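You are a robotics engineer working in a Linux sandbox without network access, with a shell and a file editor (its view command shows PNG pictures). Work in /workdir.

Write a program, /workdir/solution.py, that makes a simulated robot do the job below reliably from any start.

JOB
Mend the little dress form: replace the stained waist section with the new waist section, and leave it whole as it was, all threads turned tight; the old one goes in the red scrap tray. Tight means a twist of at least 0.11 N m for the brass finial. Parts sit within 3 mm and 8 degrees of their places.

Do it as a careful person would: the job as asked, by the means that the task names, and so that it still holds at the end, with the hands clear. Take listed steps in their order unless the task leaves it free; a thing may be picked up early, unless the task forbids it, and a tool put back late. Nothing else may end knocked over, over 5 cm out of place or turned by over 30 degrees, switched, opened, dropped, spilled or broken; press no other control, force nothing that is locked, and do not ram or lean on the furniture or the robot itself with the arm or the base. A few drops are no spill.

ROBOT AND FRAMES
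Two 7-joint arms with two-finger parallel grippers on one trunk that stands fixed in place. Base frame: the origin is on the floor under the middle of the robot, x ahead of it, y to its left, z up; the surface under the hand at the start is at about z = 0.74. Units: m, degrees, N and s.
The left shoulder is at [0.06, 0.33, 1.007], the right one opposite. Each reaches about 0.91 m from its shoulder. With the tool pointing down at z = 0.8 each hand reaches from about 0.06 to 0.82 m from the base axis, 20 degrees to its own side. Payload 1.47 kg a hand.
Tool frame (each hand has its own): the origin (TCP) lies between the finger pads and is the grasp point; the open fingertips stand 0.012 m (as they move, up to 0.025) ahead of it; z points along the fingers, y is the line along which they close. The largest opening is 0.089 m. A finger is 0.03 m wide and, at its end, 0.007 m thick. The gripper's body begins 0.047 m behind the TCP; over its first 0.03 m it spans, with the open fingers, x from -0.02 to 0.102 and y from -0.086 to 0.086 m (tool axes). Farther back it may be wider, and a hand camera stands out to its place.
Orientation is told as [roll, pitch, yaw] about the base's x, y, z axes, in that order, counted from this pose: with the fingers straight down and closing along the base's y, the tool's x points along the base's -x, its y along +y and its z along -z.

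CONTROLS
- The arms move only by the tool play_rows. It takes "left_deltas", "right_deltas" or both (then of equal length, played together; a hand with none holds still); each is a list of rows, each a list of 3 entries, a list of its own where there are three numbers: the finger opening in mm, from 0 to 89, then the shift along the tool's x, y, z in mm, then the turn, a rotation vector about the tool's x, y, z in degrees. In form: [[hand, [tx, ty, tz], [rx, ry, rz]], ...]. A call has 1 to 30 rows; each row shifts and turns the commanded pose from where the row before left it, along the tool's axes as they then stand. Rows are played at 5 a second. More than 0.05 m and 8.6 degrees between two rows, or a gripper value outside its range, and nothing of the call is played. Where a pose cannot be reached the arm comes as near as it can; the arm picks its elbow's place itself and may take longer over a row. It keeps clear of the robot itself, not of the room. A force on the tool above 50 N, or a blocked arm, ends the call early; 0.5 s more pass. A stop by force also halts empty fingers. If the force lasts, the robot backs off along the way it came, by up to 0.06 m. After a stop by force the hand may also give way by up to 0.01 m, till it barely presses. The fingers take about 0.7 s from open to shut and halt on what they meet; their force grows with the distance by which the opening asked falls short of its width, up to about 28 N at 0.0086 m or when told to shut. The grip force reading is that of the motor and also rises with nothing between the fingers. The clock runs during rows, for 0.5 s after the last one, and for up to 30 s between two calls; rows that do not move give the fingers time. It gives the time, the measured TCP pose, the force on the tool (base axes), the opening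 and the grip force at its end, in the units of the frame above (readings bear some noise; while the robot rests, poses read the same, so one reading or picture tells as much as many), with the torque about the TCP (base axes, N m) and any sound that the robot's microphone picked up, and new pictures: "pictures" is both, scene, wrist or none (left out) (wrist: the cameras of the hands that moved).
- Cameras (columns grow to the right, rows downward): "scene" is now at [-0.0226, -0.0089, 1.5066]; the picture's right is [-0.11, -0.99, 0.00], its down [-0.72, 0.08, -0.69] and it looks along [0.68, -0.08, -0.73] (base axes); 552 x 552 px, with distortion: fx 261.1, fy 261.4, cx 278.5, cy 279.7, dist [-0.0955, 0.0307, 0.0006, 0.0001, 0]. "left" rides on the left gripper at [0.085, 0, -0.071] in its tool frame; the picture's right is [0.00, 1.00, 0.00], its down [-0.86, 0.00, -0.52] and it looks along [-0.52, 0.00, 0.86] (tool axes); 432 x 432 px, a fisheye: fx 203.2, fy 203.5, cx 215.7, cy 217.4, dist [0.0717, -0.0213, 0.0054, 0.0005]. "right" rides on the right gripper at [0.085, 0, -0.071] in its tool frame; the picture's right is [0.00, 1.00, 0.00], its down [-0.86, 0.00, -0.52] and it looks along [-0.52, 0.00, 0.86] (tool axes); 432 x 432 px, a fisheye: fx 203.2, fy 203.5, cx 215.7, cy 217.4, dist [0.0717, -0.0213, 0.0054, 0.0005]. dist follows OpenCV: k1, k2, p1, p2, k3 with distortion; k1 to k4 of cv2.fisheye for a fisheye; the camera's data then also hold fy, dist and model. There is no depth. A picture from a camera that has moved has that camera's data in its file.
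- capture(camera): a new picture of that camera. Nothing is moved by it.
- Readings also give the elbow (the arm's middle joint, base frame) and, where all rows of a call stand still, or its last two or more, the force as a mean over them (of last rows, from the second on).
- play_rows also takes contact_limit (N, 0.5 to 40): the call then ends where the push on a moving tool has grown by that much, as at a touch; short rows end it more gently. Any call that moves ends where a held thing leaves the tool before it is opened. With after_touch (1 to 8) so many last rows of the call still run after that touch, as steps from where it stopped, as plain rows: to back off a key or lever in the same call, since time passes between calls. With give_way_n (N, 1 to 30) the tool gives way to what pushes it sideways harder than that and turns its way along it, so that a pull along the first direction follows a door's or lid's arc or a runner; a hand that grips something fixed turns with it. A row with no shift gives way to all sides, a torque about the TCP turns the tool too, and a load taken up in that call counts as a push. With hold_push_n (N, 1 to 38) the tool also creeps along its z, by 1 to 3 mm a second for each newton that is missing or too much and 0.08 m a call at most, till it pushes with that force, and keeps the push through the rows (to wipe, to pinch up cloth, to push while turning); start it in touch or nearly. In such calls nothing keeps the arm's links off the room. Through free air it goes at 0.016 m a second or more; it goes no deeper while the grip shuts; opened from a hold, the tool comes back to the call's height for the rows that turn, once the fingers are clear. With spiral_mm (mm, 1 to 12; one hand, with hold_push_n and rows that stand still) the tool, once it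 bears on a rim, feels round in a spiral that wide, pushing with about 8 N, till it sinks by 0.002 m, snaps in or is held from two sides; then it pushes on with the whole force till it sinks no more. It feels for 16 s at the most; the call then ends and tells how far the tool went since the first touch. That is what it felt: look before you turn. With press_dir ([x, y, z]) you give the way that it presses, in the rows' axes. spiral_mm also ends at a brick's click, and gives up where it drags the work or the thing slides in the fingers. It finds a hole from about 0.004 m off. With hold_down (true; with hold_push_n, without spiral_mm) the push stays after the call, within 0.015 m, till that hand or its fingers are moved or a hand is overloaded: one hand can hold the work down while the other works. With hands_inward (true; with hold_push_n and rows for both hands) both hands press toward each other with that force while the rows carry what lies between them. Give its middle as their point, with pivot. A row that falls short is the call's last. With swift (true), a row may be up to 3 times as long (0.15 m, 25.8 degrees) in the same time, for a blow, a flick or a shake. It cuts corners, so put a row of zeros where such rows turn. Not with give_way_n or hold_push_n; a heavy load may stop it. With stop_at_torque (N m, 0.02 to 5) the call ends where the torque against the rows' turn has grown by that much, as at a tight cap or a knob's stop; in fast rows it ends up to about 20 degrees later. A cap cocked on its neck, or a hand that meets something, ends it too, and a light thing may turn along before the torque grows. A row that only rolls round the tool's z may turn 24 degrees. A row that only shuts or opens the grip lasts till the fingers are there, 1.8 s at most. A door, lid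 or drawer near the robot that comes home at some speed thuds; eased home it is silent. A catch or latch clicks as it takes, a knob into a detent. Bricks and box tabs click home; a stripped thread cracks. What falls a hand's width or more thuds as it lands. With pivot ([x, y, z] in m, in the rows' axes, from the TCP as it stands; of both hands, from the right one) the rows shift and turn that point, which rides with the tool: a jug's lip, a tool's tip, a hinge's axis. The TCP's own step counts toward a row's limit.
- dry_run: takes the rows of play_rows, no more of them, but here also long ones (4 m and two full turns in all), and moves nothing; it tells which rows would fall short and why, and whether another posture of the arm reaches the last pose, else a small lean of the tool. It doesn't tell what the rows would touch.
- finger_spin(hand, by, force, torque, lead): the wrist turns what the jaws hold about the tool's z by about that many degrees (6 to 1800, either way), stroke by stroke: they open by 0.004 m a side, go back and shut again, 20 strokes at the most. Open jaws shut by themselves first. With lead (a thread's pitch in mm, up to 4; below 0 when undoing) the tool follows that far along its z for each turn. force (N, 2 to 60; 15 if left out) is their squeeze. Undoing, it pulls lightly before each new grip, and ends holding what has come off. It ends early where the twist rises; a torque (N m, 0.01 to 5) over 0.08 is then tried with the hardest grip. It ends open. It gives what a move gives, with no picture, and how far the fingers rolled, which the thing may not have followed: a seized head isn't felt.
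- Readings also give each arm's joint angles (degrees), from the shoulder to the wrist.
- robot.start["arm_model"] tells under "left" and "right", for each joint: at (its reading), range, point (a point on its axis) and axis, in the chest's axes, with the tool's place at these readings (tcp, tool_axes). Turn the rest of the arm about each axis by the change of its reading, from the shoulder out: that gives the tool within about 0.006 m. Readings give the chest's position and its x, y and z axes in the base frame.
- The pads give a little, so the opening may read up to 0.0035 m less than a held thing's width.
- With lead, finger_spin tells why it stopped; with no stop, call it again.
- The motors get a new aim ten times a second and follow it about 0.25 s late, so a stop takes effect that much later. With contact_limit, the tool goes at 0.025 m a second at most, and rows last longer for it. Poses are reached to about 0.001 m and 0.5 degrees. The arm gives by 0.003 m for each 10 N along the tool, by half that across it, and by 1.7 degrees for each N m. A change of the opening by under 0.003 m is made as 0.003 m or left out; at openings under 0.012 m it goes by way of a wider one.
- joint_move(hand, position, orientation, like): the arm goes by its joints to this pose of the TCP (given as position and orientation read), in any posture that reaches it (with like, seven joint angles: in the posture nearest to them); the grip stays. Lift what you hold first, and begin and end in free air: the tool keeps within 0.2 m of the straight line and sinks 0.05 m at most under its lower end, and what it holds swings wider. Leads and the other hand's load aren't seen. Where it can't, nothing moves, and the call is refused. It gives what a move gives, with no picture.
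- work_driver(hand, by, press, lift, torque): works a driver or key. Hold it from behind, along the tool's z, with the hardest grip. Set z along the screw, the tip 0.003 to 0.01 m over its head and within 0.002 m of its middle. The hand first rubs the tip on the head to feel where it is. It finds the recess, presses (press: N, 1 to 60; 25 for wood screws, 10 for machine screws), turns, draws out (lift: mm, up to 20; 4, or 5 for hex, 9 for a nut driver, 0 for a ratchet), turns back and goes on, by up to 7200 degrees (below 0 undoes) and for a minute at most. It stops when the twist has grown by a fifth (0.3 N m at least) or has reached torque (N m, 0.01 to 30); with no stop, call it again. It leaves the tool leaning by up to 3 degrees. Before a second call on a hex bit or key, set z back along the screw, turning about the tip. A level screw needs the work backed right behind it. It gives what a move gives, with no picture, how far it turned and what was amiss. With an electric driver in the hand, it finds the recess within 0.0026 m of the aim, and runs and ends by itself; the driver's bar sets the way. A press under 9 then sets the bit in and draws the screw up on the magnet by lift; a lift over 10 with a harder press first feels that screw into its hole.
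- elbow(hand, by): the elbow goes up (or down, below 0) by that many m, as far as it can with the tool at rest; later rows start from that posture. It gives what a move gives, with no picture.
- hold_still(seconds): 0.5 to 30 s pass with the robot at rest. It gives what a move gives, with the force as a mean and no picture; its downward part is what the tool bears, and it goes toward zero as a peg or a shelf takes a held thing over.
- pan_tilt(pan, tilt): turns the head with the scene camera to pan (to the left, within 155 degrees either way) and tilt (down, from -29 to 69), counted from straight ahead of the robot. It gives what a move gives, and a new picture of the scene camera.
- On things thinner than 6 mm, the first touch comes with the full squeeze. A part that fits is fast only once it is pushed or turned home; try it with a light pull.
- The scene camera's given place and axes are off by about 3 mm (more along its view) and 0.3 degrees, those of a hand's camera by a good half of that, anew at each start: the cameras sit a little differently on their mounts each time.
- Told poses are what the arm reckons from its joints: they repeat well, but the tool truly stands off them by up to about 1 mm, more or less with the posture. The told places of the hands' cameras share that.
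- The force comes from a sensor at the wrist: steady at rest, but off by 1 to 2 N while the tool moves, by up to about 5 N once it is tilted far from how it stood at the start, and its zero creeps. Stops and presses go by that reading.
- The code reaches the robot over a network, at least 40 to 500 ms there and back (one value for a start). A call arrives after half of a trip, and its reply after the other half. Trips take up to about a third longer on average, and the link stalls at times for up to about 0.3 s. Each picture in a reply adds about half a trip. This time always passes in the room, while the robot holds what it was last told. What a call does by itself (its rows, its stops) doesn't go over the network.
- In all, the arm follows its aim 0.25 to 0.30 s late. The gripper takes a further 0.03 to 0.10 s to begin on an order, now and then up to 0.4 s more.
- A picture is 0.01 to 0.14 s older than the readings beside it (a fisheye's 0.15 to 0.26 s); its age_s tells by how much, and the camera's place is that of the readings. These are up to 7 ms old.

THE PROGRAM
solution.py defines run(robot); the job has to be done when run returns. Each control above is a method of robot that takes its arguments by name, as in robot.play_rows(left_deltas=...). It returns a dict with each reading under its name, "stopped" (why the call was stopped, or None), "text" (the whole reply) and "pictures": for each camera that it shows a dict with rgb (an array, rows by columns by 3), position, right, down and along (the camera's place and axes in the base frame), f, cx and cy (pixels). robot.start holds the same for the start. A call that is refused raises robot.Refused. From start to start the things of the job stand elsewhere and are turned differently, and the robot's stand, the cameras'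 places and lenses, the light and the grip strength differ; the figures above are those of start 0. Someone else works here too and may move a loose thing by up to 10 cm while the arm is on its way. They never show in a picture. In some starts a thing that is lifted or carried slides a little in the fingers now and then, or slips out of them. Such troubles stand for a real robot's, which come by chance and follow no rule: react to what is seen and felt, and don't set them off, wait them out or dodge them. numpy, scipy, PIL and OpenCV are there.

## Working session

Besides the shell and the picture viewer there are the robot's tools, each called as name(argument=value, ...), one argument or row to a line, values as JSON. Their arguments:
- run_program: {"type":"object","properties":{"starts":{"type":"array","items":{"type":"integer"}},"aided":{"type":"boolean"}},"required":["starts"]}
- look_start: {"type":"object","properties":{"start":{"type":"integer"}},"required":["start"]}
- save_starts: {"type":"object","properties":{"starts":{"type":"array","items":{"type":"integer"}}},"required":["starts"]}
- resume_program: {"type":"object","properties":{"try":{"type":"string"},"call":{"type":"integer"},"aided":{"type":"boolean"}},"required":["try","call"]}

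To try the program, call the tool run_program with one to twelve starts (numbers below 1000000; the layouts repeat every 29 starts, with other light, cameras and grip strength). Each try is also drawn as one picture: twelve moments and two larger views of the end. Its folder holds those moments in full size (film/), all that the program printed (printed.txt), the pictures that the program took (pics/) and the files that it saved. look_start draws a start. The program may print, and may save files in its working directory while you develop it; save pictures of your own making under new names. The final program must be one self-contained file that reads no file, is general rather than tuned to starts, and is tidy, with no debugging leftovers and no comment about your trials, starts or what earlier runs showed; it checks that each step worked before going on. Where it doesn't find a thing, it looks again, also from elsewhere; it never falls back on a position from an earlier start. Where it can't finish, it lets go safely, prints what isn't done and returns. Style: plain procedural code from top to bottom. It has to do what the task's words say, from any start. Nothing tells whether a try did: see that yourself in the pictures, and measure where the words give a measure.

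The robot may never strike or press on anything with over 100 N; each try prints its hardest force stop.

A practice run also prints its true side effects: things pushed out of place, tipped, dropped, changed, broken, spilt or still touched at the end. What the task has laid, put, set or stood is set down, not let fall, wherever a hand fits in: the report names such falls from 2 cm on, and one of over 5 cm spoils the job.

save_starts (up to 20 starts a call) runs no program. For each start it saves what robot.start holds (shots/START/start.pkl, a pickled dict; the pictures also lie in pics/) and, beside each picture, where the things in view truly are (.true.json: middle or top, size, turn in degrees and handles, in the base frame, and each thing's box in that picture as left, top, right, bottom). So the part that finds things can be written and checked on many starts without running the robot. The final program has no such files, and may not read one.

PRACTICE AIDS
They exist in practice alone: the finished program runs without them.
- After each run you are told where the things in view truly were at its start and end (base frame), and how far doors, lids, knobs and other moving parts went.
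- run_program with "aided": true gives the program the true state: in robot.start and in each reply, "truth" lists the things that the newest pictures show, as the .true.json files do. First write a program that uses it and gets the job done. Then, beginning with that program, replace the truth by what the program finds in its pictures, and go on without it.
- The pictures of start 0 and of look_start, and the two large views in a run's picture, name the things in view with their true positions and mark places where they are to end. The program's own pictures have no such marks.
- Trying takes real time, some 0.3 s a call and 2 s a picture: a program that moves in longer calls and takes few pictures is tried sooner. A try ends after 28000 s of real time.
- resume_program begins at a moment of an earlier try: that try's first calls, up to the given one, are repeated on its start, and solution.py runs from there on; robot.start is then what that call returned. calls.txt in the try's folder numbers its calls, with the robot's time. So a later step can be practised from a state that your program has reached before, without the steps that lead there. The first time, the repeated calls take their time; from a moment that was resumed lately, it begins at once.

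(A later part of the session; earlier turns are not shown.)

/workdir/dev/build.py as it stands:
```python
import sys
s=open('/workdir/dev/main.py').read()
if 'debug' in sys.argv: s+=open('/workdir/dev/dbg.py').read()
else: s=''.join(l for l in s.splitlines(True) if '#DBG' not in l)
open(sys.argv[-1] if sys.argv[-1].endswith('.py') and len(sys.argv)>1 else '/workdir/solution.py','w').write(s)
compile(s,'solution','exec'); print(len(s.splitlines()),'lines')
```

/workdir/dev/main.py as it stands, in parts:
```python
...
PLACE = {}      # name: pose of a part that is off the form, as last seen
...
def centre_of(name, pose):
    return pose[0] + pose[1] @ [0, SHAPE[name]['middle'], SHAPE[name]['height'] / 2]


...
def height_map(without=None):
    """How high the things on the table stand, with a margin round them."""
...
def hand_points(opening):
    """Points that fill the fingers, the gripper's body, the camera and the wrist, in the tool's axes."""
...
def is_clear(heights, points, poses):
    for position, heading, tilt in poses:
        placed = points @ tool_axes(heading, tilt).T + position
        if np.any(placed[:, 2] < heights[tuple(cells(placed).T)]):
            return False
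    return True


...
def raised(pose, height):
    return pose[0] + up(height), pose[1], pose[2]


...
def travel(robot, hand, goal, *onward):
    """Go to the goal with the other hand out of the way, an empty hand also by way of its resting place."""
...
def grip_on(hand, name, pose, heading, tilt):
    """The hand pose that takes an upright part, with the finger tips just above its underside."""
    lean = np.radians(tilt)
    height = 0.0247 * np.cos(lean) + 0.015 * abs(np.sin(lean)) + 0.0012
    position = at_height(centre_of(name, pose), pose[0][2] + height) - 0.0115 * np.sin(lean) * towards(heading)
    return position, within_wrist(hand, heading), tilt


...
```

```bash
cd /workdir && sed -n 940,1400p tmp/clean.py
```

```text
        if stroke * 2 * swing < 400:
            unhindered = twist(robot, hand, 2 * swing, rate=15, hold_push_n=2, stop_at_torque=0.1)
        else:
            unhindered = twist(robot, hand, 2 * swing, rate=24 if lift > 0.0025 else 8, pitch=1, stop_at_torque=0.08)
        lift -= (start - hand_pose(hand)[1]) / 360000
        borne = 0 if unhindered else tighten(robot, centre, lift)
        if borne > TIGHT:
            leave_finial(robot)
            if centre_on_finial(robot)[2] > FORM['tight height'] + 0.002:
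                raise Unfinished('the finial binds before it is down')
            leave_finial(robot)
            return borne
    raise Unfinished('the finial does not get tight')


# ---------------------------------------------------------------- handling the parts

def opening_for(name):
    return min(SHAPE[name]['width'] + 25, 89.0)


def close_on(robot, hand, name, pose):
    """Shut the fingers; True if what they meet is as wide as the part."""
    width = SHAPE[name]['width']
    set_grip(robot, hand, max(width - 16, 13))
    if abs(gap(hand) - width) > 5:
        set_grip(robot, hand, opening_for(name))
        return False
    hold(hand, name, pose)
    return True


def release(robot, hand):
    name = HELD.pop(hand)[0]
    set_grip(robot, hand, opening_for(name))


def carrying_to(hand, goal, heading, tilt):
    """The hand pose that brings the held part's underside to the goal."""
    return goal - tool_axes(heading, tilt) @ HELD[hand][1][0], heading, tilt


def lowered_to(hand, point, heading, tilt):
    """The hand pose that rests the held part on the table with its centre over the point."""
    name, (position, axes) = HELD[hand]
    pose = tool_axes(heading, tilt) @ position, tool_axes(heading, tilt) @ axes
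    lowest = points_of(name, pose)[:, 2].min()
    return at_height(point - centre_of(name, pose), floor_at(point) - lowest), heading, tilt


def nearer_hand_first(point):
    return sorted(SIDE, key=lambda hand: -SIDE[hand] * point[1])


def as_if_upright(name, pose):
    """A stand-in for a part that lies upside down or on its side: where to grip it, and the heading of that grip."""
    position, axes = pose
    if abs(axes[2, 2]) > 0.7:
        middle, heading = centre_of(name, pose), bearing(axes[:, 0])
    else:
        middle, heading = position + axes[:, 2] * 0.009, bearing(axes[:, 2])
    return at_height(middle, floor_at(middle)), heading


def turning_grips(name, pose):
    """Grips that bring a fallen part upright: hand, hand pose, and the tilt at which it is to be set down."""
    middle, way = as_if_upright(name, pose)
    for hand in nearer_hand_first(middle):
        if pose[1][2, 2] < -0.7:
            for heading in (way, way + 180):
                if SIDE[hand] * towards(heading)[1] < 0.3:
                    position = middle - 0.008 * towards(heading)
                    yield hand, grip_on(hand, name, (position, np.eye(3)), heading, -40), SIDE_TILT
        else:
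            back = -40 if pose[1][2, 2] < -0.3 else -30
            for swing, tilt, tilt_after in ((0, back, SIDE_TILT), (180, SIDE_TILT, back)):
                position, *angles = grip_on(hand, name, (middle, np.eye(3)), way + swing, tilt)
                yield hand, (at_height(middle + 0.017 * towards(way), position[2]), *angles), tilt_after


def ways_to_take(name, pose):
    """Grips for a part on the table, the best first: hand, hand pose, and the tilt at which it is to be set down.

    The tilt is None for the grip in which the part can go straight on the post.
    """
    upright = pose[1][2, 2] > 0.7
    if upright:
        for swing in (0, 30, -30, 60, -60) if name in ROUND_PARTS else (0,):
            facing = turned(BENCH['row yaw'] + swing) if name in ROUND_PARTS else pose[1]
            yield BENCH['carrier'], side_grip(name, (pose[0], facing)), None
    else:
        yield from turning_grips(name, pose)
    middle, way = as_if_upright(name, pose)
    headings = range(0, 360, 30) if name in ROUND_PARTS and abs(pose[1][2, 2]) > 0.7 else (way, way + 180)
    for hand in nearer_hand_first(middle):
        for tilt in (0, 25, -20, 50):
            for heading in sorted(headings, key=lambda heading: SIDE[hand] * towards(heading)[1]):
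                yield hand, grip_on(hand, name, pose if upright else (middle, np.eye(3)), heading, tilt), tilt


def is_on_end(name, axes):
    return name not in ROUND_PARTS and abs(axes[2, 2]) < 0.5


def has_room(heights, name, point, axes):
    """Whether a part that is laid here, turned like this, can be taken again with the grip that it then needs."""
    if axes[2, 2] > 0.3 or is_on_end(name, axes):
        grips = [side_grip(name, (at_height(point, TABLE), turned(BENCH['row yaw'])))]
    else:
        grips = [grip for hand, grip, _ in turning_grips(name, (point, axes)) if SIDE[hand] * point[1] > -0.05]
    return any(is_clear(heights, hand_points(opening_for(name)), [grip]) for grip in grips)


def row_poses(hand, tilt):
    """Hand poses that lay the held part on bare table, the nearest to its place in the row first."""
    name, (_, axes) = HELD[hand]
    side = SIDE[BENCH['carrier']]
    heading = within_wrist(hand, BENCH['row yaw'] - bearing(tool_axes(0, tilt) @ axes[:, 1]) + 90)
    lead = 0.04 * is_on_end(name, tool_axes(0, tilt) @ axes)
    headings = [-90 * SIDE[hand], -30 * SIDE[hand]] if name in ROUND_PARTS or lead else [heading]
    slot = np.array([BENCH['row x'], 0.035 + side * (0.145 - ROW[name]), 0])
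    shifts = [np.array([x, y, 0]) for x in (0, 0.04, -0.03, 0.08) for y in np.arange(-0.6, 0.61, 0.025)]
    bare, heights = smooth(BENCH['bare'], 0.08) > 0.9, height_map()
    for shift in sorted(shifts, key=np.linalg.norm):
        point = slot + shift
        if bare[tuple(cells(point))] and floor_at(point) == TABLE and heights[apart(GRID, point) < 0.035].max() == 0:
            yield from (lowered_to(hand, point + lead * towards(heading), heading, tilt) for heading in headings
                        if has_room(heights, name, point, tool_axes(heading, tilt) @ axes)
                        and (not lead or heights[apart(GRID, point) < 0.06].max() == 0))


def tray_poses(hand, tilt):
    """Hand poses that lay the held part in the middle of the red tray."""
    for swing in (0, -15, 15, -30, 30, -45, 45, 60, -60, 90, -90, 120, -120):
        yield lowered_to(hand, BENCH['tray'] @ np.eye(2, 3), (-45 if hand == 'left' else 70) + swing, tilt)


def lay_flat(robot, hand):
    """Draw back a section that stands on its end, so that it swivels in the fingers and lies down."""
    position, heading, tilt = hand_pose(hand)
    name, point = HELD[hand][0], at_height(position - 0.02 * towards(heading), TABLE)
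    move(robot, hand, (position - 0.028 * towards(heading), heading, tilt), step=0.002,
         hold_push_n=8, press_dir=(-measured_axes(hand)[2]).tolist())
    release(robot, hand)
    rise(robot, hand, 0.06)
    if not inspect(robot, name, (point, turned(heading))):
        raise Lost


def set_down(robot, hand, poses):
    """Lower the held part at the first of these hand poses that is free, till it touches, and let go."""
    name, heights, tried = HELD[hand][0], height_map(), []
    for pose in poses:
        if len(tried) == TRIES:
            break
        if any(apart(pose[0], other[0]) < 0.05 for other in tried):
            continue
        if is_clear(heights, bulk(hand, opening_for(name)), [pose]) and travel(robot, hand, raised(pose, 0.04), pose):
            move(robot, hand, raised(pose, -0.008), step=0.004, contact_limit=2.5)
            if hand_pose(hand)[0][2] > pose[0][2] + 0.015:
                tried.append(pose)
                rise(robot, hand, 0.03)
                continue
            if is_on_end(name, held_pose(hand)[1]):
                return lay_flat(robot, hand)
            rise(robot, hand, 0.0005)
            position, axes = PLACE[name] = held_pose(hand)
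            if axes[2, 2] > 0.7:
                PLACE[name] = at_height(position, floor_at(position)), turned(bearing(axes[:, 0]))
            release(robot, hand)
            rise(robot, hand, 0.06)
            view = look(robot, hand)
            follow(view, name)
            return check_camera(view, hand, name)
    raise Unfinished(f'there is no room to set the {name} down')


def drag_clear(robot, name):
    """Draw a part out of a tight corner towards the most room, with the shut fingers pressed on its top."""
    heights, centre = height_map(without=name), centre_of(name, PLACE[name])
    free = (heights == 0) & BENCH['top'] & (apart(GRID, BENCH['spares']) > 0.08)
    room = np.minimum(cv2.distanceTransform(np.uint8(free), cv2.DIST_L2, 5) * CELL, 0.05)
    room += 0.3 * np.minimum(apart(GRID, FORM['pose'][0]), 0.2) - 0.05 * GRID[..., 0]
    way = max((towards(way) for way in range(0, 360, 15)),
              key=lambda way: room[tuple(cells(centre + np.outer([0.03, 0.06, 0.09], way)).T)].sum())
    top = at_height(centre, points_of(name, PLACE[name])[:, 2].max()), np.eye(3)
    for hand in nearer_hand_first(centre):
        for tilt, heading in ((tilt, heading) for tilt in (50, 25, 0, -20) for heading in range(0, 360, 30)):
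            GRIP[hand] = 0.0
            start = grip_on(hand, name, top, heading, tilt)
            end = start[0] + 0.08 * way, *start[1:]
            if is_clear(heights, hand_points(30), [start, end]) and travel(robot, hand, raised(start, 0.03), start, end):
                move(robot, hand, raised(start, -0.01), step=0.004, contact_limit=2.5)
                move(robot, hand, (at_height(end[0], hand_pose(hand)[0][2]), *end[1:]), step=0.005,
                     hold_push_n=3, press_dir=(-measured_axes(hand)[2]).tolist())
                rise(robot, hand, 0.06)
                if not inspect(robot, name, (PLACE[name][0] + 0.05 * way, PLACE[name][1])):
                    raise Lost
                return
    raise Unfinished(f'the {name} lies where no hand can take it')


def approach(robot, name):
    """Take a hand over the part, for the first grip that is free and in reach."""
    for _ in range(3):
        heights, points = height_map(without=name), hand_points(opening_for(name))
        for hand, grip, tilt_after in ways_to_take(name, PLACE[name]):
            GRIP[hand] = opening_for(name)
            if is_clear(heights, points, [grip]) and travel(robot, hand, raised(grip, 0.06), grip):
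                return hand, grip, tilt_after
        drag_clear(robot, name)
    raise Unfinished(f'the {name} does not get out of its corner')


def take_from_table(robot, name):
    """Take a part as it lies. Gives the hand, and the tilt at which it has to be set down first, if any."""
    for _ in range(2 * TRIES):
        hand, grip, tilt_after = approach(robot, name)
        if follow(look(robot, hand), name) > 0.003:
            continue
        lowered = move(robot, hand, grip, step=0.005, contact_limit=3)
        if lowered or hand_pose(hand)[0][2] < grip[0][2] + 0.006:
            if not lowered:
                rise(robot, hand, 0.004)
            pose = PLACE[name]
            if name in ROUND_PARTS:
                spin = wrap(grip[1] - BENCH['turn'] - bearing(pose[1][:, 0])) if pose[1][2, 2] > 0.7 else 0
                pose = pose[0], turned(spin) @ pose[1]
            if follow(look(robot, hand), name) < 0.005 and close_on(robot, hand, name, pose):
                del PLACE[name]
                rise(robot, hand, 0.04)
                return hand, tilt_after
        rise(robot, hand, 0.06)
    raise Unfinished(f'the {name} could not be picked up')


def lift_off(robot, hand, grip, height):
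    """Draw the held part up over the stud; where it binds, put it back and give False."""
    pull = 4 if HELD[hand][0] == 'finial' else 7
    for _ in range(3):
        start = hand_pose(hand)[0][2]
        if move(robot, hand, raised(grip, STUD_TOP + 0.008 - height), step=0.005, contact_limit=pull):
            return True
        if hand_pose(hand)[0][2] < start + 0.003:
            break
    move(robot, hand, grip, step=0.004, contact_limit=12)
    release(robot, hand)
    return False


def take_from_post(robot, name):
    """Lift the topmost part off the post and learn from it where the post is."""
    hand = BENCH['carrier']
    for _ in range(3):
        GRIP[hand], gripped = opening_for(name), False
        watch_form(robot, hand, over_post)
        height = FORM.get('height') or SEAT[name]
        grip = side_grip(name, on_post(height))
        move(robot, hand, (at_height(grip[0], hand_pose(hand)[0][2]), *grip[1:]), raised(grip, 0.03))
        if move(robot, hand, grip, step=0.005, contact_limit=3):
            pose, quality = fit(look(robot, hand), SHAPE[name], on_post(height), LEVEL, with_hole=False)
            if quality > 0.35 and apart(pose[0], FORM['pose'][0]) < 0.008:
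                facing = FORM['pose'][1] if name in ROUND_PARTS else pose[1]
                grip = side_grip(name, (at_height(pose[0], height), facing))
                settle(robot, hand, grip)
                gripped = close_on(robot, hand, name, (pose[0], facing))
        if gripped and lift_off(robot, hand, grip, height):
            break
        rise_to(robot, hand, SAFE_HEIGHT)
        if gripped and name == 'finial':
            rest(robot, BENCH['turner'])
            unscrew_finial(robot, THREAD_LENGTH)
    else:
        raise Lost
    FORM['parts'].remove(name)
    FORM['height'] = None
    travel(robot, hand, beside_post())
    view = look(robot, hand)
    see_held(view, hand)
    if name in ROUND_PARTS and not LENS[hand]['shift'].any():
        LENS[hand]['shift'] = np.array([-HELD[hand][1][0][1], 0, 0])
    elif see_form(view) and LENS[hand]['checks'] and apart(pose[0], FORM['pose'][0]) < 0.005:
        FORM['bias'].append(at_height(pose[0] - FORM['pose'][0], 0))


def take(robot, name):
    """Get the part into the carrying hand, in the grip that fits on the post."""
    if name in FORM['parts']:
        return take_from_post(robot, name)
    for _ in range(TRIES):
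        hand, tilt_after = take_from_table(robot, name)
        if tilt_after is None:
            return None
        set_down(robot, hand, row_poses(hand, tilt_after))
        if name not in ROUND_PARTS and not inspect(robot, name, PLACE[name]):
            raise Lost
    raise Unfinished(f'the {name} could not be set upright')


def slide_down(robot, hand, seated):
    """Lower the held part along the post, feeling for the hole where it rests; True once it is seated."""
    name = HELD[hand][0]
    near_enough = seated + (0.0025 if name == 'finial' else 0.005)
    for _ in range(4):
        position, heading, tilt = hand_pose(hand)
        options = {} if name == 'finial' else {'give_way_n': 1.5}
        move(robot, hand, (at_height(position, seated - 0.004), heading, tilt), step=0.004,
             contact_limit=2.5 if name == 'finial' else 4, **options)
        if hand_pose(hand)[0][2] < near_enough:
            return True
        play(robot, hand, still(hand, 3), hold_push_n=4, spiral_mm=4, press_dir=(-measured_axes(hand)[2]).tolist())
        if hand_pose(hand)[0][2] < near_enough:
            return True
        if hand_pose(hand)[0][2] > position[2] - 0.002:
            break
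    return False


def put_on_post(robot, name):
    """Thread the held part on the post and let go; where it does not go on, take it back to the row."""
    hand = BENCH['carrier']
    for _ in range(3):
        if not see_held(watch_form(robot, hand, beside_post), hand):
            break
        axes = held_pose(hand)[1]
        _, heading, tilt = hand_pose(hand)
        heading += wrap(bearing(FORM['pose'][1][:, 0]) - bearing(axes[:, 0]))
        post = FORM['pose'][0] + (np.median(FORM['bias'], 0) if FORM['bias'] else 0)
        above = carrying_to(hand, at_height(post, STUD_TOP + 0.006), heading, tilt)
        if axes[2, 2] < 0.999 or np.linalg.norm(above[0] - side_grip(name, on_post(STUD_TOP + 0.006))[0]) > 0.012:
            break
        move(robot, hand, raised(above, 0.008))
        see_held(look(robot, hand), hand)
        above = carrying_to(hand, at_height(post, STUD_TOP + 0.004), heading, tilt)
        settle(robot, hand, above)
        if slide_down(robot, hand, above[0][2] - STUD_TOP - 0.004 + loose_seat(name)):
            release(robot, hand)
            rise_to(robot, hand, SAFE_HEIGHT)
            if not check_post(robot, name):
                raise Lost
            return
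        clear = at_height(hand_pose(hand)[0], above[0][2] + 0.008), heading, tilt
        move(robot, hand, clear, step=0.005, contact_limit=8)
    set_down(robot, hand, row_poses(hand, hand_pose(hand)[2]))


def recover(robot, name):
    """Take the hands away from a part that got out of them, and find it again."""
    hand = min(SIDE, key=lambda hand: READING[hand + '_position'][2])
    near = hand_pose(hand)[0]
    set_grip(robot, hand, 89)
    rise_to(robot, hand, near[2] + 0.06 if apart(near, FORM['pose'][0]) > 0.08 else SAFE_HEIGHT)
    PLACE.pop(name, None)
    if apart(near, FORM['pose'][0]) > 0.2 or not check_post(robot, name):
        search(robot, name, near)


def see_tray(view):
    rim = spot_tray([view])
    if rim is not None:
        BENCH.update(rim=rim, tray=rim.mean(0))


def is_at(name, goal):
    if goal == 'post':
        return name in FORM['parts'] and FORM['height'] == loose_seat(name)
    if goal == 'tray':
        return name in PLACE and all(cv2.pointPolygonTest(np.float32(BENCH['rim']), point[:2].tolist(), False) > 0
                                     for point in points_of(name, PLACE[name])[::6])
    return name in PLACE and abs(PLACE[name][0][0] - BENCH['row x']) < 0.1 and PLACE[name][1][2, 2] > 0.7


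def bring(robot, name, goal):
    """Bring a part to the 'row', the 'tray' or the 'post', from wherever it is."""
    for _ in range(TRIES):
        try:
            take(robot, name)
            hand = BENCH['carrier']
            if goal == 'post':
                put_on_post(robot, name)
            elif goal == 'tray':
                see_tray(look(robot, hand))
                set_down(robot, hand, tray_poses(hand, SIDE_TILT))
            else:
                set_down(robot, hand, row_poses(hand, SIDE_TILT))
        except Lost:
            recover(robot, name)
        if is_at(name, goal):
            return
    raise Unfinished(f'the {name} did not get to the {goal}')


def check_tray(robot):
    """Look whether the old waist still lies in the red tray, and bring it back if not."""
    for view in overviews(robot, BENCH['tray']):
        see_tray(view)
        pose, quality = fit(view, SHAPE['old waist'], PLACE['old waist'], LEVEL)
        if quality > GOOD_FIT and is_at('old waist', 'tray'):
            return
    search(robot, 'old waist', BENCH['tray'])
    if not is_at('old waist', 'tray'):
        bring(robot, 'old waist', 'tray')


# ---------------------------------------------------------------- the job

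def let_go(robot, hand):
    """Set down what the hand holds: in the row, or else on whatever is right under it."""
    position, heading, tilt = hand_pose(hand)
    try:
        if apart(position, FORM['pose'][0]) < 0.05:
            move(robot, hand, (at_height(position, SAFE_HEIGHT), heading, tilt), contact_limit=8)
        set_down(robot, hand, row_poses(hand, tilt))
    except Unfinished:
        position, heading, tilt = hand_pose(hand)
        move(robot, hand, (at_height(position, TABLE), heading, tilt), step=0.005, contact_limit=3)
        release(robot, hand)


def finish(robot):
    """Set down whatever is still held and take both hands clear."""
    for hand in list(HELD):
        try:
            let_go(robot, hand)
        except (Lost, robot.Refused):
            HELD.pop(hand, None)
    for hand in sorted(SIDE, key=lambda hand: READING[hand + '_position'][2]) if 'tray' in BENCH else ():
        try:
            set_grip(robot, hand, max(GRIP[hand], 70))
            rise_to(robot, hand, SAFE_HEIGHT)
            rest(robot, hand)
        except (Unfinished, robot.Refused) as reason:
            print(f'The {hand} hand is not back at rest: {reason}.')


def run(robot):
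    for knowledge in (READING, GRIP, LENS, HELD, PLACE, FORM, BENCH):
        knowledge.clear()
    READING.update(robot.start)
    GRIP.update(left=89.0, right=89.0)
    try:
        survey(robot)
        hand = BENCH['turner']
        watch_form(robot, hand, lambda: (at_height(FORM['pose'][0] - [0.07, 0, 0], SAFE_HEIGHT), -130 * SIDE[hand], 0),
                   afresh=True)
        plan_row()
        if not inspect(robot, 'new waist', (at_height(BENCH['spares'], TRAY_FLOOR), turned(-90))):
            search(robot, 'new waist', BENCH['spares'])
        plan_strokes(robot)
        unscrew_finial(robot)
        for name in UPPER_PARTS:
            bring(robot, name, 'row')
        bring(robot, 'old waist', 'tray')
        for name in ['new waist', *UPPER_PARTS[::-1]]:
            bring(robot, name, 'post')
        borne = screw_on_finial(robot)
        check_tray(robot)
        print(f'The dress form is mended; its finial bore a twist of {borne:.2f} N m.')
    except (Unfinished, robot.Refused) as reason:
        print(f'Not finished: {reason}. On the post: {", ".join(FORM.get("parts", [])) or "nothing"}.')
    finish(robot)
```

```bash
cd /workdir && python3 - <<'E'
s=open('dev/main.py').read()
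old="""            start = grip_on(hand, name, top, heading, tilt)
            end = start[0] + 0.08 * way, *start[1:]
            if is_clear(heights, hand_points(30), [start, end]) and travel(robot, hand, raised(start, 0.03), start, end):
"""
new="""            start = grip_on(hand, name, top, heading, tilt)
            end = start[0] + 0.08 * way, *start[1:]
            if is_clear(heights, points, [start, end]) and travel(robot, hand, raised(start, 0.03), start, end):
"""
assert s.count(old)==1
s=s.replace(old,new)
old="""    heights, centre = height_map(without=name), centre_of(name, PLACE[name])
"""
new="""    heights, points, centre = height_map(without=name), hand_points(30), centre_of(name, PLACE[name])
"""
assert s.count(old)==1
s=s.replace(old,new)
open('dev/main.py','w').write(s)
E
cp dev/main.py dev/main_064.py; python3 dev/build.py && awk 'length>120{print FILENAME": "FNR": "length}' solution.py; grep -n "DBG\|open(\|dbg\|truth" solution.py; python3 -m pyflakes solution.py 2>&1 | head; grep -n "DBG" dev/main.py | head -50
```

```text
1400 lines
python3.13: No module named pyflakes
482:        record(hand, options)  #DBG
484:            say('SLIP', HELD[hand][0], state(hand), loud=True)  #DBG
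495:    if unhindered and np.linalg.norm(hand_pose(hand)[0] - path[-1][0]) > 0.008: say('SHORT', path[-1], state(hand), loud=True)  #DBG
543:        say('KNOCK', READING['stopped'], state(hand), loud=True)  #DBG
553:    say('UNWIND', state(hand), READING[hand + '_joint angles'], loud=True)  #DBG
558:        say('NO WAY', loud=True)  #DBG
560:    record(hand, {})  #DBG
631:    say('survey', centre, BENCH['tray'], BENCH['spares'], BENCH['edge'])  #DBG
647:    say('form', pose[0], round(bearing(pose[1][:, 0]), 1), 'q%.2f' % quality, true('form', pose))  #DBG
677:    say('row', BENCH['carrier'], BENCH['turner'], BENCH['row x'])  #DBG
722:    say('on post', name, {h: round(q, 2) for h, q in scores.items()})  #DBG
755:        say('inspect', name, describe(pose), 'q%.2f' % quality, pose and stripe_vote(view, name, pose), true(name, pose))  #DBG
769:        say('search', name, [(describe(pose), round(quality, 2)) for pose, quality in found])  #DBG
783:    say('follow', name, describe(pose), 'q%.2f' % quality, true(name, pose))  #DBG
796:        say('lens', LENS[hand]['shift'] * 1000)  #DBG
815:    lean = np.degrees(np.arccos(min(pose[1][2, 2], 1)))  #DBG
823:    say('held', name, 'moved', ((pose[0] - expected[0]) * 1000).round(1), 'lean %.1f q%.2f' % (lean, quality), true(name, pose))  #DBG
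849:            say('strokes', lean, swing, middle)  #DBG
857:    say('finial', pose[0], 'q%.2f' % quality, true('finial', pose))  #DBG
880:            say('centre', solution, true('finial', (at_height(solution, np.mean(seen, 0)[2]), None)))  #DBG
917:            say('EASE', loud=True)  #DBG
924:        say('unscrew', round(lift * 360000), binds, state(hand), true_finial())  #DBG
928:            say('pull', free, state(hand))  #DBG
951:    say('tighten', np.round(twists, 2), state(hand))  #DBG
969:        say('screw %.1f' % (lift * 1000), unhindered, state(hand), true_finial())  #DBG
990:    say('grip', name, state(hand))  #DBG
1109:    say('LAY FLAT', name, state(hand), loud=True)  #DBG
1126:            say('down', name, round((hand_pose(hand)[0][2] - pose[0][2]) * 1000, 1), state(hand))  #DBG
1163:                say('DRAG', name, start, way, state(hand), loud=True)  #DBG
1178:                say('take', name, hand, grip, tilt_after)  #DBG
1213:        say('BINDS', state(hand), loud=True)  #DBG
1232:            say('top', name, describe(pose), 'q%.2f' % quality, true(name, pose))  #DBG
1253:        say('lens shift', LENS[hand]['shift'])  #DBG
1256:        say('bias', (FORM['bias'][-1] * 1000).round(1))  #DBG
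1282:        say('slide', name, round((hand_pose(hand)[0][2] - seated) * 1000, 1), state(hand))  #DBG
1286:        say('SPIRAL', name, round((hand_pose(hand)[0][2] - seated) * 1000, 1), state(hand))  #DBG
1311:        say('above', name, true('form', (post, None)), state(hand))  #DBG
1327:    say('RECOVER', name, near, loud=True)  #DBG
1352:    say('----', name, goal)  #DBG
1376:        say('tray check', describe(pose), 'q%.2f' % quality, true('old waist', pose))  #DBG
1420:    record('left', {})  #DBG
1441:        say('UNFINISHED', reason, traceback.format_exc())  #DBG
1442:    except Exception:  #DBG
1443:        say('CRASH', traceback.format_exc()); print('CRASH', traceback.format_exc()[-300:])  #DBG
1445:    close_log()  #DBG
```

run_program(
  starts=[3001,3002,3003,3004,3005,3006,3007,3008,3009,3010,3011,3012],
)

```text
start 3001: the program ran to its end; ended at 907 s after 497 calls; force stops 0; side effects: none; picture: runs/064_start3001/film.png
truly, at the start (base frame, m): dress form foot middle [0.602, 0.111, 0.86], turned -68.0 degrees; seat section middle [0.604, 0.112, 0.806], turned -68.0 degrees; hip section middle [0.604, 0.112, 0.828], turned -68.0 degrees; new waist section middle [0.54, 0.283, 0.755], turned -83.0 degrees; rib section middle [0.599, 0.11, 0.872], turned -69.0 degrees; bust section middle [0.598, 0.109, 0.894], turned -69.0 degrees; chest section middle [0.599, 0.11, 0.916], turned -69.0 degrees; shoulder section middle [0.603, 0.111, 0.938], turned -69.0 degrees; neck block middle [0.602, 0.111, 0.959], turned -69.0 degrees; brass finial middle [0.602, 0.111, 0.986], turned -68.0 degrees; stained waist section middle [0.602, 0.111, 0.85], turned -69.0 degrees; red scrap tray top [0.55, -0.065, 0.744], turned -90.0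 degrees
truly, at the end (base frame, m): dress form foot middle [0.602, 0.113, 0.86], turned -65.0 degrees; seat section middle [0.604, 0.113, 0.806], turned -66.0 degrees; hip section middle [0.604, 0.113, 0.828], turned -66.0 degrees; new waist section middle [0.602, 0.113, 0.85], turned -66.0 degrees; rib section middle [0.599, 0.111, 0.872], turned -64.0 degrees; bust section middle [0.598, 0.111, 0.894], turned -66.0 degrees; chest section middle [0.599, 0.111, 0.916], turned -62.0 degrees; shoulder section middle [0.602, 0.113, 0.938], turned -65.0 degrees; neck block middle [0.602, 0.112, 0.959], turned -55.0 degrees; brass finial middle [0.602, 0.113, 0.986], turned -54.0 degrees; stained waist section middle [0.552, -0.066, 0.755], turned -46.0 degrees; red scrap tray top [0.55, -0.065, 0.744], turned -90.0 degrees
The dress form is mended; its finial bore a twist of 0.32 N m.

start 3002: the program ran to its end; ended at 1035 s after 608 calls; force stops 0; side effects: none; picture: runs/064_start3002/film.png
truly, at the start (base frame, m): dress form foot middle [0.72, 0.172, 0.86], turned -112.0 degrees; seat section middle [0.722, 0.171, 0.806], turned -112.0 degrees; hip section middle [0.722, 0.171, 0.828], turned -112.0 degrees; new waist section middle [0.589, 0.337, 0.755], turned -90.0 degrees; rib section middle [0.717, 0.173, 0.872], turned -112.0 degrees; bust section middle [0.716, 0.174, 0.894], turned -112.0 degrees; chest section middle [0.717, 0.173, 0.916], turned -112.0 degrees; shoulder section middle [0.721, 0.172, 0.938], turned -112.0 degrees; neck block middle [0.72, 0.172, 0.959], turned -112.0 degrees; brass finial middle [0.72, 0.172, 0.986], turned -112.0 degrees; stained waist section middle [0.72, 0.172, 0.85], turned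 -112.0 degrees; red scrap tray top [0.525, 0.049, 0.744], turned -108.0 degrees; green spares tray middle [0.588, 0.337, 0.746], turned -90.0 degrees; red scrap tray middle [0.525, 0.049, 0.752], turned -108.0 degrees
truly, at the end (base frame, m): dress form foot middle [0.718, 0.171, 0.86], turned -111.0 degrees; seat section middle [0.721, 0.17, 0.806], turned -111.0 degrees; hip section middle [0.721, 0.17, 0.828], turned -111.0 degrees; new waist section middle [0.719, 0.171, 0.85], turned -112.0 degrees; rib section middle [0.716, 0.173, 0.872], turned -111.0 degrees; bust section middle [0.714, 0.173, 0.894], turned -112.0 degrees; chest section middle [0.715, 0.172, 0.916], turned -111.0 degrees; shoulder section middle [0.719, 0.171, 0.938], turned -111.0 degrees; neck block middle [0.719, 0.171, 0.959], turned -111.0 degrees; brass finial middle [0.718, 0.171, 0.986], turned -76.0 degrees; stained waist section middle [0.521, 0.049, 0.755], turned -109.0 degrees; red scrap tray top [0.526, 0.05, 0.744], turned -108.0 degrees
The dress form is mended; its finial bore a twist of 0.26 N m.

start 3003: the program ran to its end; ended at 816 s after 494 calls; force stops 0; side effects: none; picture: runs/064_start3003/film.png
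truly, at the start (base frame, m): dress form foot middle [0.637, 0.109, 0.86], turned -89.0 degrees; seat section middle [0.64, 0.109, 0.806], turned -89.0 degrees; hip section middle [0.64, 0.109, 0.828], turned -89.0 degrees; new waist section middle [0.538, 0.271, 0.755], turned -86.0 degrees; rib section middle [0.635, 0.109, 0.872], turned -89.0 degrees; bust section middle [0.633, 0.109, 0.894], turned -89.0 degrees; chest section middle [0.634, 0.109, 0.916], turned -89.0 degrees; shoulder section middle [0.638, 0.109, 0.938], turned -89.0 degrees; neck block middle [0.637, 0.109, 0.959], turned -89.0 degrees; brass finial middle [0.637, 0.109, 0.986], turned -89.0 degrees; stained waist section middle [0.638, 0.109, 0.85], turned -89.0 degrees; red scrap tray top [0.549, -0.049, 0.744], turned -93.0 degrees
truly, at the end (base frame, m): dress form foot middle [0.638, 0.111, 0.86], turned -88.0 degrees; seat section middle [0.64, 0.111, 0.806], turned -90.0 degrees; hip section middle [0.64, 0.111, 0.828], turned -90.0 degrees; new waist section middle [0.638, 0.111, 0.85], turned -89.0 degrees; rib section middle [0.635, 0.111, 0.872], turned -89.0 degrees; bust section middle [0.633, 0.111, 0.894], turned -88.0 degrees; chest section middle [0.634, 0.111, 0.916], turned -88.0 degrees; shoulder section middle [0.638, 0.111, 0.938], turned -87.0 degrees; neck block middle [0.637, 0.111, 0.959], turned -85.0 degrees; brass finial middle [0.638, 0.111, 0.986], turned -84.0 degrees; stained waist section middle [0.552, -0.046, 0.755], turned -30.0 degrees; red scrap tray top [0.55, -0.049, 0.744], turned -93.0 degrees
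The dress form is mended; its finial bore a twist of 0.28 N m.

start 3004: the program ran to its end; ended at 775 s after 491 calls; force stops 0; side effects: none; picture: runs/064_start3004/film.png
truly, at the start (base frame, m): dress form foot middle [0.662, 0.176, 0.86], turned -80.0 degrees; seat section middle [0.664, 0.176, 0.806], turned -80.0 degrees; hip section middle [0.664, 0.176, 0.828], turned -80.0 degrees; new waist section middle [0.533, 0.365, 0.755], turned -91.0 degrees; rib section middle [0.659, 0.175, 0.872], turned -80.0 degrees; bust section middle [0.657, 0.175, 0.894], turned -80.0 degrees; chest section middle [0.658, 0.175, 0.916], turned -80.0 degrees; shoulder section middle [0.662, 0.176, 0.938], turned -80.0 degrees; neck block middle [0.662, 0.176, 0.959], turned -80.0 degrees; brass finial middle [0.662, 0.176, 0.986], turned -80.0 degrees; stained waist section middle [0.662, 0.176, 0.85], turned -80.0 degrees; red scrap tray top [0.499, 0.026, 0.744], turned -79.0 degrees
truly, at the end (base frame, m): dress form foot middle [0.662, 0.176, 0.86], turned -80.0 degrees; seat section middle [0.664, 0.176, 0.806], turned -80.0 degrees; hip section middle [0.664, 0.176, 0.828], turned -80.0 degrees; new waist section middle [0.662, 0.176, 0.85], turned -79.0 degrees; rib section middle [0.659, 0.176, 0.872], turned -80.0 degrees; bust section middle [0.657, 0.175, 0.894], turned -79.0 degrees; chest section middle [0.658, 0.175, 0.916], turned -80.0 degrees; shoulder section middle [0.662, 0.176, 0.938], turned -80.0 degrees; neck block middle [0.661, 0.175, 0.959], turned -78.0 degrees; brass finial middle [0.662, 0.176, 0.986], turned -70.0 degrees; stained waist section middle [0.498, 0.026, 0.755], turned -30.0 degrees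; red scrap tray top [0.5, 0.025, 0.744], turned -79.0 degrees
The dress form is mended; its finial bore a twist of 0.22 N m.

start 3005: the program ran to its end; ended at 882 s after 486 calls; force stops 0; side effects: none; picture: runs/064_start3005/film.png
truly, at the start (base frame, m): dress form foot middle [0.62, 0.17, 0.86], turned -129.0 degrees; seat section middle [0.622, 0.168, 0.806], turned -129.0 degrees; hip section middle [0.622, 0.168, 0.828], turned -129.0 degrees; new waist section middle [0.593, 0.346, 0.755], turned -86.0 degrees; rib section middle [0.618, 0.171, 0.872], turned -129.0 degrees; bust section middle [0.617, 0.173, 0.894], turned -129.0 degrees; chest section middle [0.617, 0.172, 0.916], turned -129.0 degrees; shoulder section middle [0.621, 0.169, 0.938], turned -129.0 degrees; neck block middle [0.62, 0.17, 0.959], turned -129.0 degrees; brass finial middle [0.62, 0.17, 0.986], turned -129.0 degrees; stained waist section middle [0.621, 0.17, 0.85], turned -129.0 degrees; red scrap tray top [0.584, -0.012, 0.744], turned -92.0 degrees; red scrap tray middle [0.584, -0.012, 0.752], turned -92.0 degrees
truly, at the end (base frame, m): dress form foot middle [0.62, 0.17, 0.86], turned -130.0 degrees; seat section middle [0.621, 0.168, 0.806], turned -129.0 degrees; hip section middle [0.621, 0.169, 0.828], turned -129.0 degrees; new waist section middle [0.62, 0.17, 0.85], turned -130.0 degrees; rib section middle [0.618, 0.172, 0.872], turned -128.0 degrees; bust section middle [0.616, 0.173, 0.894], turned -128.0 degrees; chest section middle [0.617, 0.172, 0.916], turned -128.0 degrees; shoulder section middle [0.62, 0.17, 0.938], turned -128.0 degrees; neck block middle [0.62, 0.17, 0.959], turned -126.0 degrees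; brass finial middle [0.62, 0.17, 0.986], turned -118.0 degrees; stained waist section middle [0.582, -0.013, 0.755], turned -109.0 degrees; red scrap tray top [0.585, -0.011, 0.744], turned -91.0 degrees
The dress form is mended; its finial bore a twist of 0.29 N m.

start 3006: the program ran to its end; ended at 841 s after 521 calls; force stops 0; side effects: none; picture: runs/064_start3006/film.png
truly, at the start (base frame, m): dress form foot middle [0.661, 0.148, 0.86], turned -103.0 degrees; seat section middle [0.663, 0.148, 0.806], turned -103.0 degrees; hip section middle [0.663, 0.148, 0.828], turned -103.0 degrees; new waist section middle [0.652, 0.34, 0.755], turned -58.0 degrees; rib section middle [0.658, 0.149, 0.872], turned -103.0 degrees; bust section middle [0.656, 0.149, 0.894], turned -103.0 degrees; chest section middle [0.658, 0.149, 0.916], turned -103.0 degrees; shoulder section middle [0.662, 0.148, 0.938], turned -103.0 degrees; neck block middle [0.661, 0.148, 0.959], turned -103.0 degrees; brass finial middle [0.661, 0.148, 0.986], turned -103.0 degrees; stained waist section middle [0.661, 0.148, 0.85], turned -103.0 degrees; red scrap tray top [0.65, -0.015, 0.744], turned -90.0 degrees
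truly, at the end (base frame, m): dress form foot middle [0.66, 0.148, 0.86], turned -104.0 degrees; seat section middle [0.663, 0.148, 0.806], turned -106.0 degrees; hip section middle [0.663, 0.148, 0.828], turned -106.0 degrees; new waist section middle [0.661, 0.148, 0.85], turned -106.0 degrees; rib section middle [0.658, 0.149, 0.872], turned -105.0 degrees; bust section middle [0.656, 0.15, 0.894], turned -105.0 degrees; chest section middle [0.657, 0.15, 0.916], turned -104.0 degrees; shoulder section middle [0.661, 0.148, 0.938], turned -105.0 degrees; neck block middle [0.66, 0.149, 0.959], turned -106.0 degrees; brass finial middle [0.66, 0.148, 0.986], turned -94.0 degrees; stained waist section middle [0.642, -0.021, 0.755], turned -110.0 degrees; red scrap tray top [0.65, -0.015, 0.744], turned -90.0 degrees
The dress form is mended; its finial bore a twist of 0.26 N m.

start 3007: the program ran to its end; ended at 952 s after 522 calls; force stops 0; side effects: none; picture: runs/064_start3007/film.png
truly, at the start (base frame, m): dress form foot middle [0.677, 0.121, 0.86], turned -53.0 degrees; seat section middle [0.679, 0.122, 0.806], turned -53.0 degrees; hip section middle [0.679, 0.122, 0.828], turned -53.0 degrees; new waist section middle [0.661, 0.308, 0.755], turned -82.0 degrees; rib section middle [0.675, 0.119, 0.872], turned -53.0 degrees; bust section middle [0.674, 0.118, 0.894], turned -53.0 degrees; chest section middle [0.675, 0.119, 0.916], turned -53.0 degrees; shoulder section middle [0.678, 0.121, 0.938], turned -53.0 degrees; neck block middle [0.678, 0.121, 0.959], turned -53.0 degrees; brass finial middle [0.677, 0.121, 0.986], turned -53.0 degrees; stained waist section middle [0.678, 0.121, 0.85], turned -53.0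 degrees; red scrap tray top [0.601, -0.064, 0.744], turned -85.0 degrees
truly, at the end (base frame, m): dress form foot middle [0.676, 0.122, 0.86], turned -52.0 degrees; seat section middle [0.678, 0.123, 0.806], turned -51.0 degrees; hip section middle [0.678, 0.123, 0.828], turned -51.0 degrees; new waist section middle [0.676, 0.122, 0.85], turned -52.0 degrees; rib section middle [0.674, 0.12, 0.872], turned -52.0 degrees; bust section middle [0.673, 0.119, 0.894], turned -52.0 degrees; chest section middle [0.673, 0.12, 0.916], turned -52.0 degrees; shoulder section middle [0.677, 0.123, 0.938], turned -52.0 degrees; neck block middle [0.677, 0.122, 0.959], turned -51.0 degrees; brass finial middle [0.676, 0.122, 0.986], turned -45.0 degrees; stained waist section middle [0.603, -0.061, 0.755], turned -30.0 degrees; red scrap tray top [0.601, -0.064, 0.744], turned -85.0 degrees
The dress form is mended; its finial bore a twist of 0.23 N m.

start 3008: the program ran to its end; ended at 845 s after 498 calls; force stops 0; side effects: none; picture: runs/064_start3008/film.png
truly, at the start (base frame, m): dress form foot middle [0.515, 0.076, 0.86], turned -74.0 degrees; seat section middle [0.517, 0.077, 0.806], turned -74.0 degrees; hip section middle [0.517, 0.077, 0.828], turned -74.0 degrees; new waist section middle [0.533, 0.246, 0.755], turned -92.0 degrees; rib section middle [0.512, 0.075, 0.872], turned -74.0 degrees; bust section middle [0.51, 0.075, 0.894], turned -74.0 degrees; chest section middle [0.511, 0.075, 0.916], turned -74.0 degrees; shoulder section middle [0.515, 0.076, 0.938], turned -74.0 degrees; neck block middle [0.515, 0.076, 0.959], turned -74.0 degrees; brass finial middle [0.515, 0.076, 0.986], turned -74.0 degrees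; stained waist section middle [0.515, 0.076, 0.85], turned -74.0 degrees; red scrap tray top [0.484, -0.113, 0.744], turned -77.0 degrees
truly, at the end (base frame, m): dress form foot middle [0.514, 0.078, 0.86], turned -75.0 degrees; seat section middle [0.516, 0.079, 0.806], turned -76.0 degrees; hip section middle [0.516, 0.079, 0.828], turned -76.0 degrees; new waist section middle [0.514, 0.078, 0.85], turned -75.0 degrees; rib section middle [0.511, 0.078, 0.872], turned -77.0 degrees; bust section middle [0.509, 0.077, 0.894], turned -75.0 degrees; chest section middle [0.51, 0.077, 0.916], turned -76.0 degrees; shoulder section middle [0.514, 0.078, 0.938], turned -75.0 degrees; neck block middle [0.514, 0.078, 0.959], turned -73.0 degrees; brass finial middle [0.514, 0.078, 0.986], turned -68.0 degrees; stained waist section middle [0.486, -0.11, 0.755], turned -15.0 degrees; red scrap tray top [0.484, -0.113, 0.744], turned -77.0 degrees
The dress form is mended; its finial bore a twist of 0.25 N m.

start 3009: the program ran to its end; ended at 1011 s after 535 calls; force stops 0; side effects: none; picture: runs/064_start3009/film.png
truly, at the start (base frame, m): dress form foot middle [0.587, 0.05, 0.86], turned -86.0 degrees; seat section middle [0.589, 0.051, 0.806], turned -86.0 degrees; hip section middle [0.589, 0.051, 0.828], turned -86.0 degrees; new waist section middle [0.57, 0.219, 0.755], turned -65.0 degrees; rib section middle [0.584, 0.05, 0.872], turned -86.0 degrees; bust section middle [0.582, 0.05, 0.894], turned -86.0 degrees; chest section middle [0.583, 0.05, 0.916], turned -86.0 degrees; shoulder section middle [0.587, 0.05, 0.938], turned -86.0 degrees; neck block middle [0.587, 0.05, 0.959], turned -86.0 degrees; brass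 finial middle [0.587, 0.05, 0.986], turned -86.0 degrees; stained waist section middle [0.587, 0.05, 0.85], turned -86.0 degrees; red scrap tray top [0.55, -0.115, 0.744], turned -90.0 degrees; green spares tray middle [0.57, 0.219, 0.746], turned -65.0 degrees
truly, at the end (base frame, m): dress form foot middle [0.587, 0.051, 0.86], turned -86.0 degrees; seat section middle [0.589, 0.051, 0.806], turned -87.0 degrees; hip section middle [0.589, 0.051, 0.828], turned -87.0 degrees; new waist section middle [0.587, 0.051, 0.85], turned -86.0 degrees; rib section middle [0.584, 0.051, 0.872], turned -86.0 degrees; bust section middle [0.582, 0.05, 0.894], turned -85.0 degrees; chest section middle [0.583, 0.05, 0.916], turned -85.0 degrees; shoulder section middle [0.587, 0.051, 0.938], turned -85.0 degrees; neck block middle [0.586, 0.05, 0.959], turned -84.0 degrees; brass finial middle [0.587, 0.051, 0.986], turned 55.0 degrees; stained waist section middle [0.552, -0.115, 0.755], turned -31.0 degrees; red scrap tray top [0.55, -0.115, 0.744], turned -90.0 degrees
The dress form is mended; its finial bore a twist of 0.32 N m.

start 3010: the program ran to its end; ended at 910 s after 501 calls; force stops 0; side effects: none; picture: runs/064_start3010/film.png
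truly, at the start (base frame, m): dress form foot middle [0.476, -0.019, 0.86], turned -63.0 degrees; seat section middle [0.478, -0.018, 0.806], turned -63.0 degrees; hip section middle [0.478, -0.018, 0.828], turned -63.0 degrees; new waist section middle [0.529, 0.159, 0.755], turned -92.0 degrees; rib section middle [0.474, -0.02, 0.872], turned -63.0 degrees; bust section middle [0.472, -0.021, 0.894], turned -63.0 degrees; chest section middle [0.473, -0.021, 0.916], turned -63.0 degrees; shoulder section middle [0.477, -0.019, 0.938], turned -63.0 degrees; neck block middle [0.477, -0.019, 0.959], turned -63.0 degrees; brass finial middle [0.476, -0.019, 0.986], turned -63.0 degrees; stained waist section middle [0.477, -0.019, 0.85], turned -63.0 degrees; red scrap tray top [0.513, -0.206, 0.744], turned -96.0 degrees; red scrap tray middle [0.513, -0.206, 0.752], turned -96.0 degrees
truly, at the end (base frame, m): dress form foot middle [0.475, -0.018, 0.86], turned -64.0 degrees; seat section middle [0.477, -0.017, 0.806], turned -65.0 degrees; hip section middle [0.477, -0.017, 0.828], turned -65.0 degrees; new waist section middle [0.475, -0.018, 0.85], turned -64.0 degrees; rib section middle [0.472, -0.019, 0.872], turned -64.0 degrees; bust section middle [0.47, -0.02, 0.894], turned -65.0 degrees; chest section middle [0.471, -0.02, 0.916], turned -63.0 degrees; shoulder section middle [0.475, -0.018, 0.938], turned -64.0 degrees; neck block middle [0.475, -0.018, 0.959], turned -67.0 degrees; brass finial middle [0.475, -0.018, 0.986], turned -59.0 degrees; stained waist section middle [0.516, -0.205, 0.755], turned -30.0 degrees; red scrap tray top [0.513, -0.206, 0.744], turned -96.0 degrees
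The dress form is mended; its finial bore a twist of 0.25 N m.

start 3011: the program ran to its end; ended at 821 s after 516 calls; force stops 0; side effects: none; picture: runs/064_start3011/film.png
truly, at the start (base frame, m): dress form foot middle [0.6, 0.115, 0.86], turned -112.0 degrees; seat section middle [0.603, 0.115, 0.806], turned -112.0 degrees; hip section middle [0.603, 0.115, 0.828], turned -112.0 degrees; new waist section middle [0.659, 0.31, 0.755], turned -94.0 degrees; rib section middle [0.598, 0.116, 0.872], turned -112.0 degrees; bust section middle [0.596, 0.117, 0.894], turned -112.0 degrees; chest section middle [0.597, 0.117, 0.916], turned -112.0 degrees; shoulder section middle [0.601, 0.115, 0.938], turned -112.0 degrees; neck block middle [0.6, 0.115, 0.959], turned -112.0 degrees; brass finial middle [0.6, 0.115, 0.986], turned -112.0 degrees; stained waist section middle [0.601, 0.115, 0.85], turned -112.0 degrees; red scrap tray top [0.662, -0.062, 0.744], turned -89.0 degrees
truly, at the end (base frame, m): dress form foot middle [0.601, 0.115, 0.86], turned -113.0 degrees; seat section middle [0.603, 0.114, 0.806], turned -113.0 degrees; hip section middle [0.603, 0.114, 0.828], turned -113.0 degrees; new waist section middle [0.601, 0.115, 0.85], turned -112.0 degrees; rib section middle [0.599, 0.117, 0.872], turned -113.0 degrees; bust section middle [0.597, 0.117, 0.894], turned -113.0 degrees; chest section middle [0.598, 0.117, 0.916], turned -112.0 degrees; shoulder section middle [0.601, 0.115, 0.938], turned -112.0 degrees; neck block middle [0.601, 0.115, 0.959], turned -112.0 degrees; brass finial middle [0.601, 0.115, 0.986], turned -103.0 degrees; stained waist section middle [0.666, -0.064, 0.755], turned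 -139.0 degrees; red scrap tray top [0.663, -0.061, 0.744], turned -89.0 degrees
The dress form is mended; its finial bore a twist of 0.25 N m.

start 3012: the program ran to its end; ended at 775 s after 489 calls; force stops 0; side effects: none; picture: runs/064_start3012/film.png
truly, at the start (base frame, m): dress form foot middle [0.615, -0.043, 0.86], turned -85.0 degrees; seat section middle [0.617, -0.043, 0.806], turned -85.0 degrees; hip section middle [0.617, -0.043, 0.828], turned -85.0 degrees; new waist section middle [0.548, 0.131, 0.755], turned -112.0 degrees; rib section middle [0.612, -0.043, 0.872], turned -85.0 degrees; bust section middle [0.61, -0.043, 0.894], turned -85.0 degrees; chest section middle [0.611, -0.043, 0.916], turned -85.0 degrees; shoulder section middle [0.615, -0.043, 0.938], turned -85.0 degrees; neck block middle [0.615, -0.043, 0.959], turned -85.0 degrees; brass finial middle [0.615, -0.043, 0.986], turned -85.0 degrees; stained waist section middle [0.615, -0.043, 0.85], turned -85.0 degrees; red scrap tray top [0.536, -0.205, 0.744], turned -89.0 degrees; green spares tray middle [0.547, 0.131, 0.746], turned -112.0 degrees
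truly, at the end (base frame, m): dress form foot middle [0.616, -0.042, 0.86], turned -86.0 degrees; seat section middle [0.618, -0.042, 0.806], turned -87.0 degrees; hip section middle [0.618, -0.042, 0.828], turned -87.0 degrees; new waist section middle [0.616, -0.042, 0.85], turned -86.0 degrees; rib section middle [0.613, -0.043, 0.872], turned -86.0 degrees; bust section middle [0.611, -0.043, 0.894], turned -86.0 degrees; chest section middle [0.612, -0.043, 0.916], turned -86.0 degrees; shoulder section middle [0.616, -0.042, 0.938], turned -86.0 degrees; neck block middle [0.616, -0.042, 0.959], turned -86.0 degrees; brass finial middle [0.616, -0.042, 0.986], turned -86.0 degrees; stained waist section middle [0.536, -0.207, 0.755], turned -45.0 degrees; red scrap tray top [0.536, -0.205, 0.744], turned -89.0 degrees
The dress form is mended; its finial bore a twist of 0.34 N m.
```

```bash
cd /workdir && ls runs/064_start3001 runs/064_start3001/film && python3 -c "
from PIL import Image
print(Image.open('runs/064_start3001/film.png').size)
import glob
for f in sorted(glob.glob('runs/064_start3001/film/*')): print(f, Image.open(f).size)
"; cmp solution.py <(grep -v '#DBG' dev/main.py) && echo same
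```

```text
runs/064_start3001:
calls.txt
film
film.png
pics
printed.txt
solution.py

runs/064_start3001/film:
00_0s.png
01_38s.png
02_62s.png
03_100s.png
04_143s.png
05_201s.png
06_251s.png
07_351s.png
08_504s.png
09_683s.png
10_776s.png
11_907s.png
(1280, 1000)
runs/064_start3001/film/00_0s.png (640, 400)
runs/064_start3001/film/01_38s.png (640, 400)
runs/064_start3001/film/02_62s.png (640, 400)
runs/064_start3001/film/03_100s.png (640, 400)
runs/064_start3001/film/04_143s.png (640, 400)
runs/064_start3001/film/05_201s.png (640, 400)
runs/064_start3001/film/06_251s.png (640, 400)
runs/064_start3001/film/07_351s.png (640, 400)
runs/064_start3001/film/08_504s.png (640, 400)
runs/064_start3001/film/09_683s.png (640, 400)
runs/064_start3001/film/10_776s.png (640, 400)
runs/064_start3001/film/11_907s.png (640, 400)
same
```

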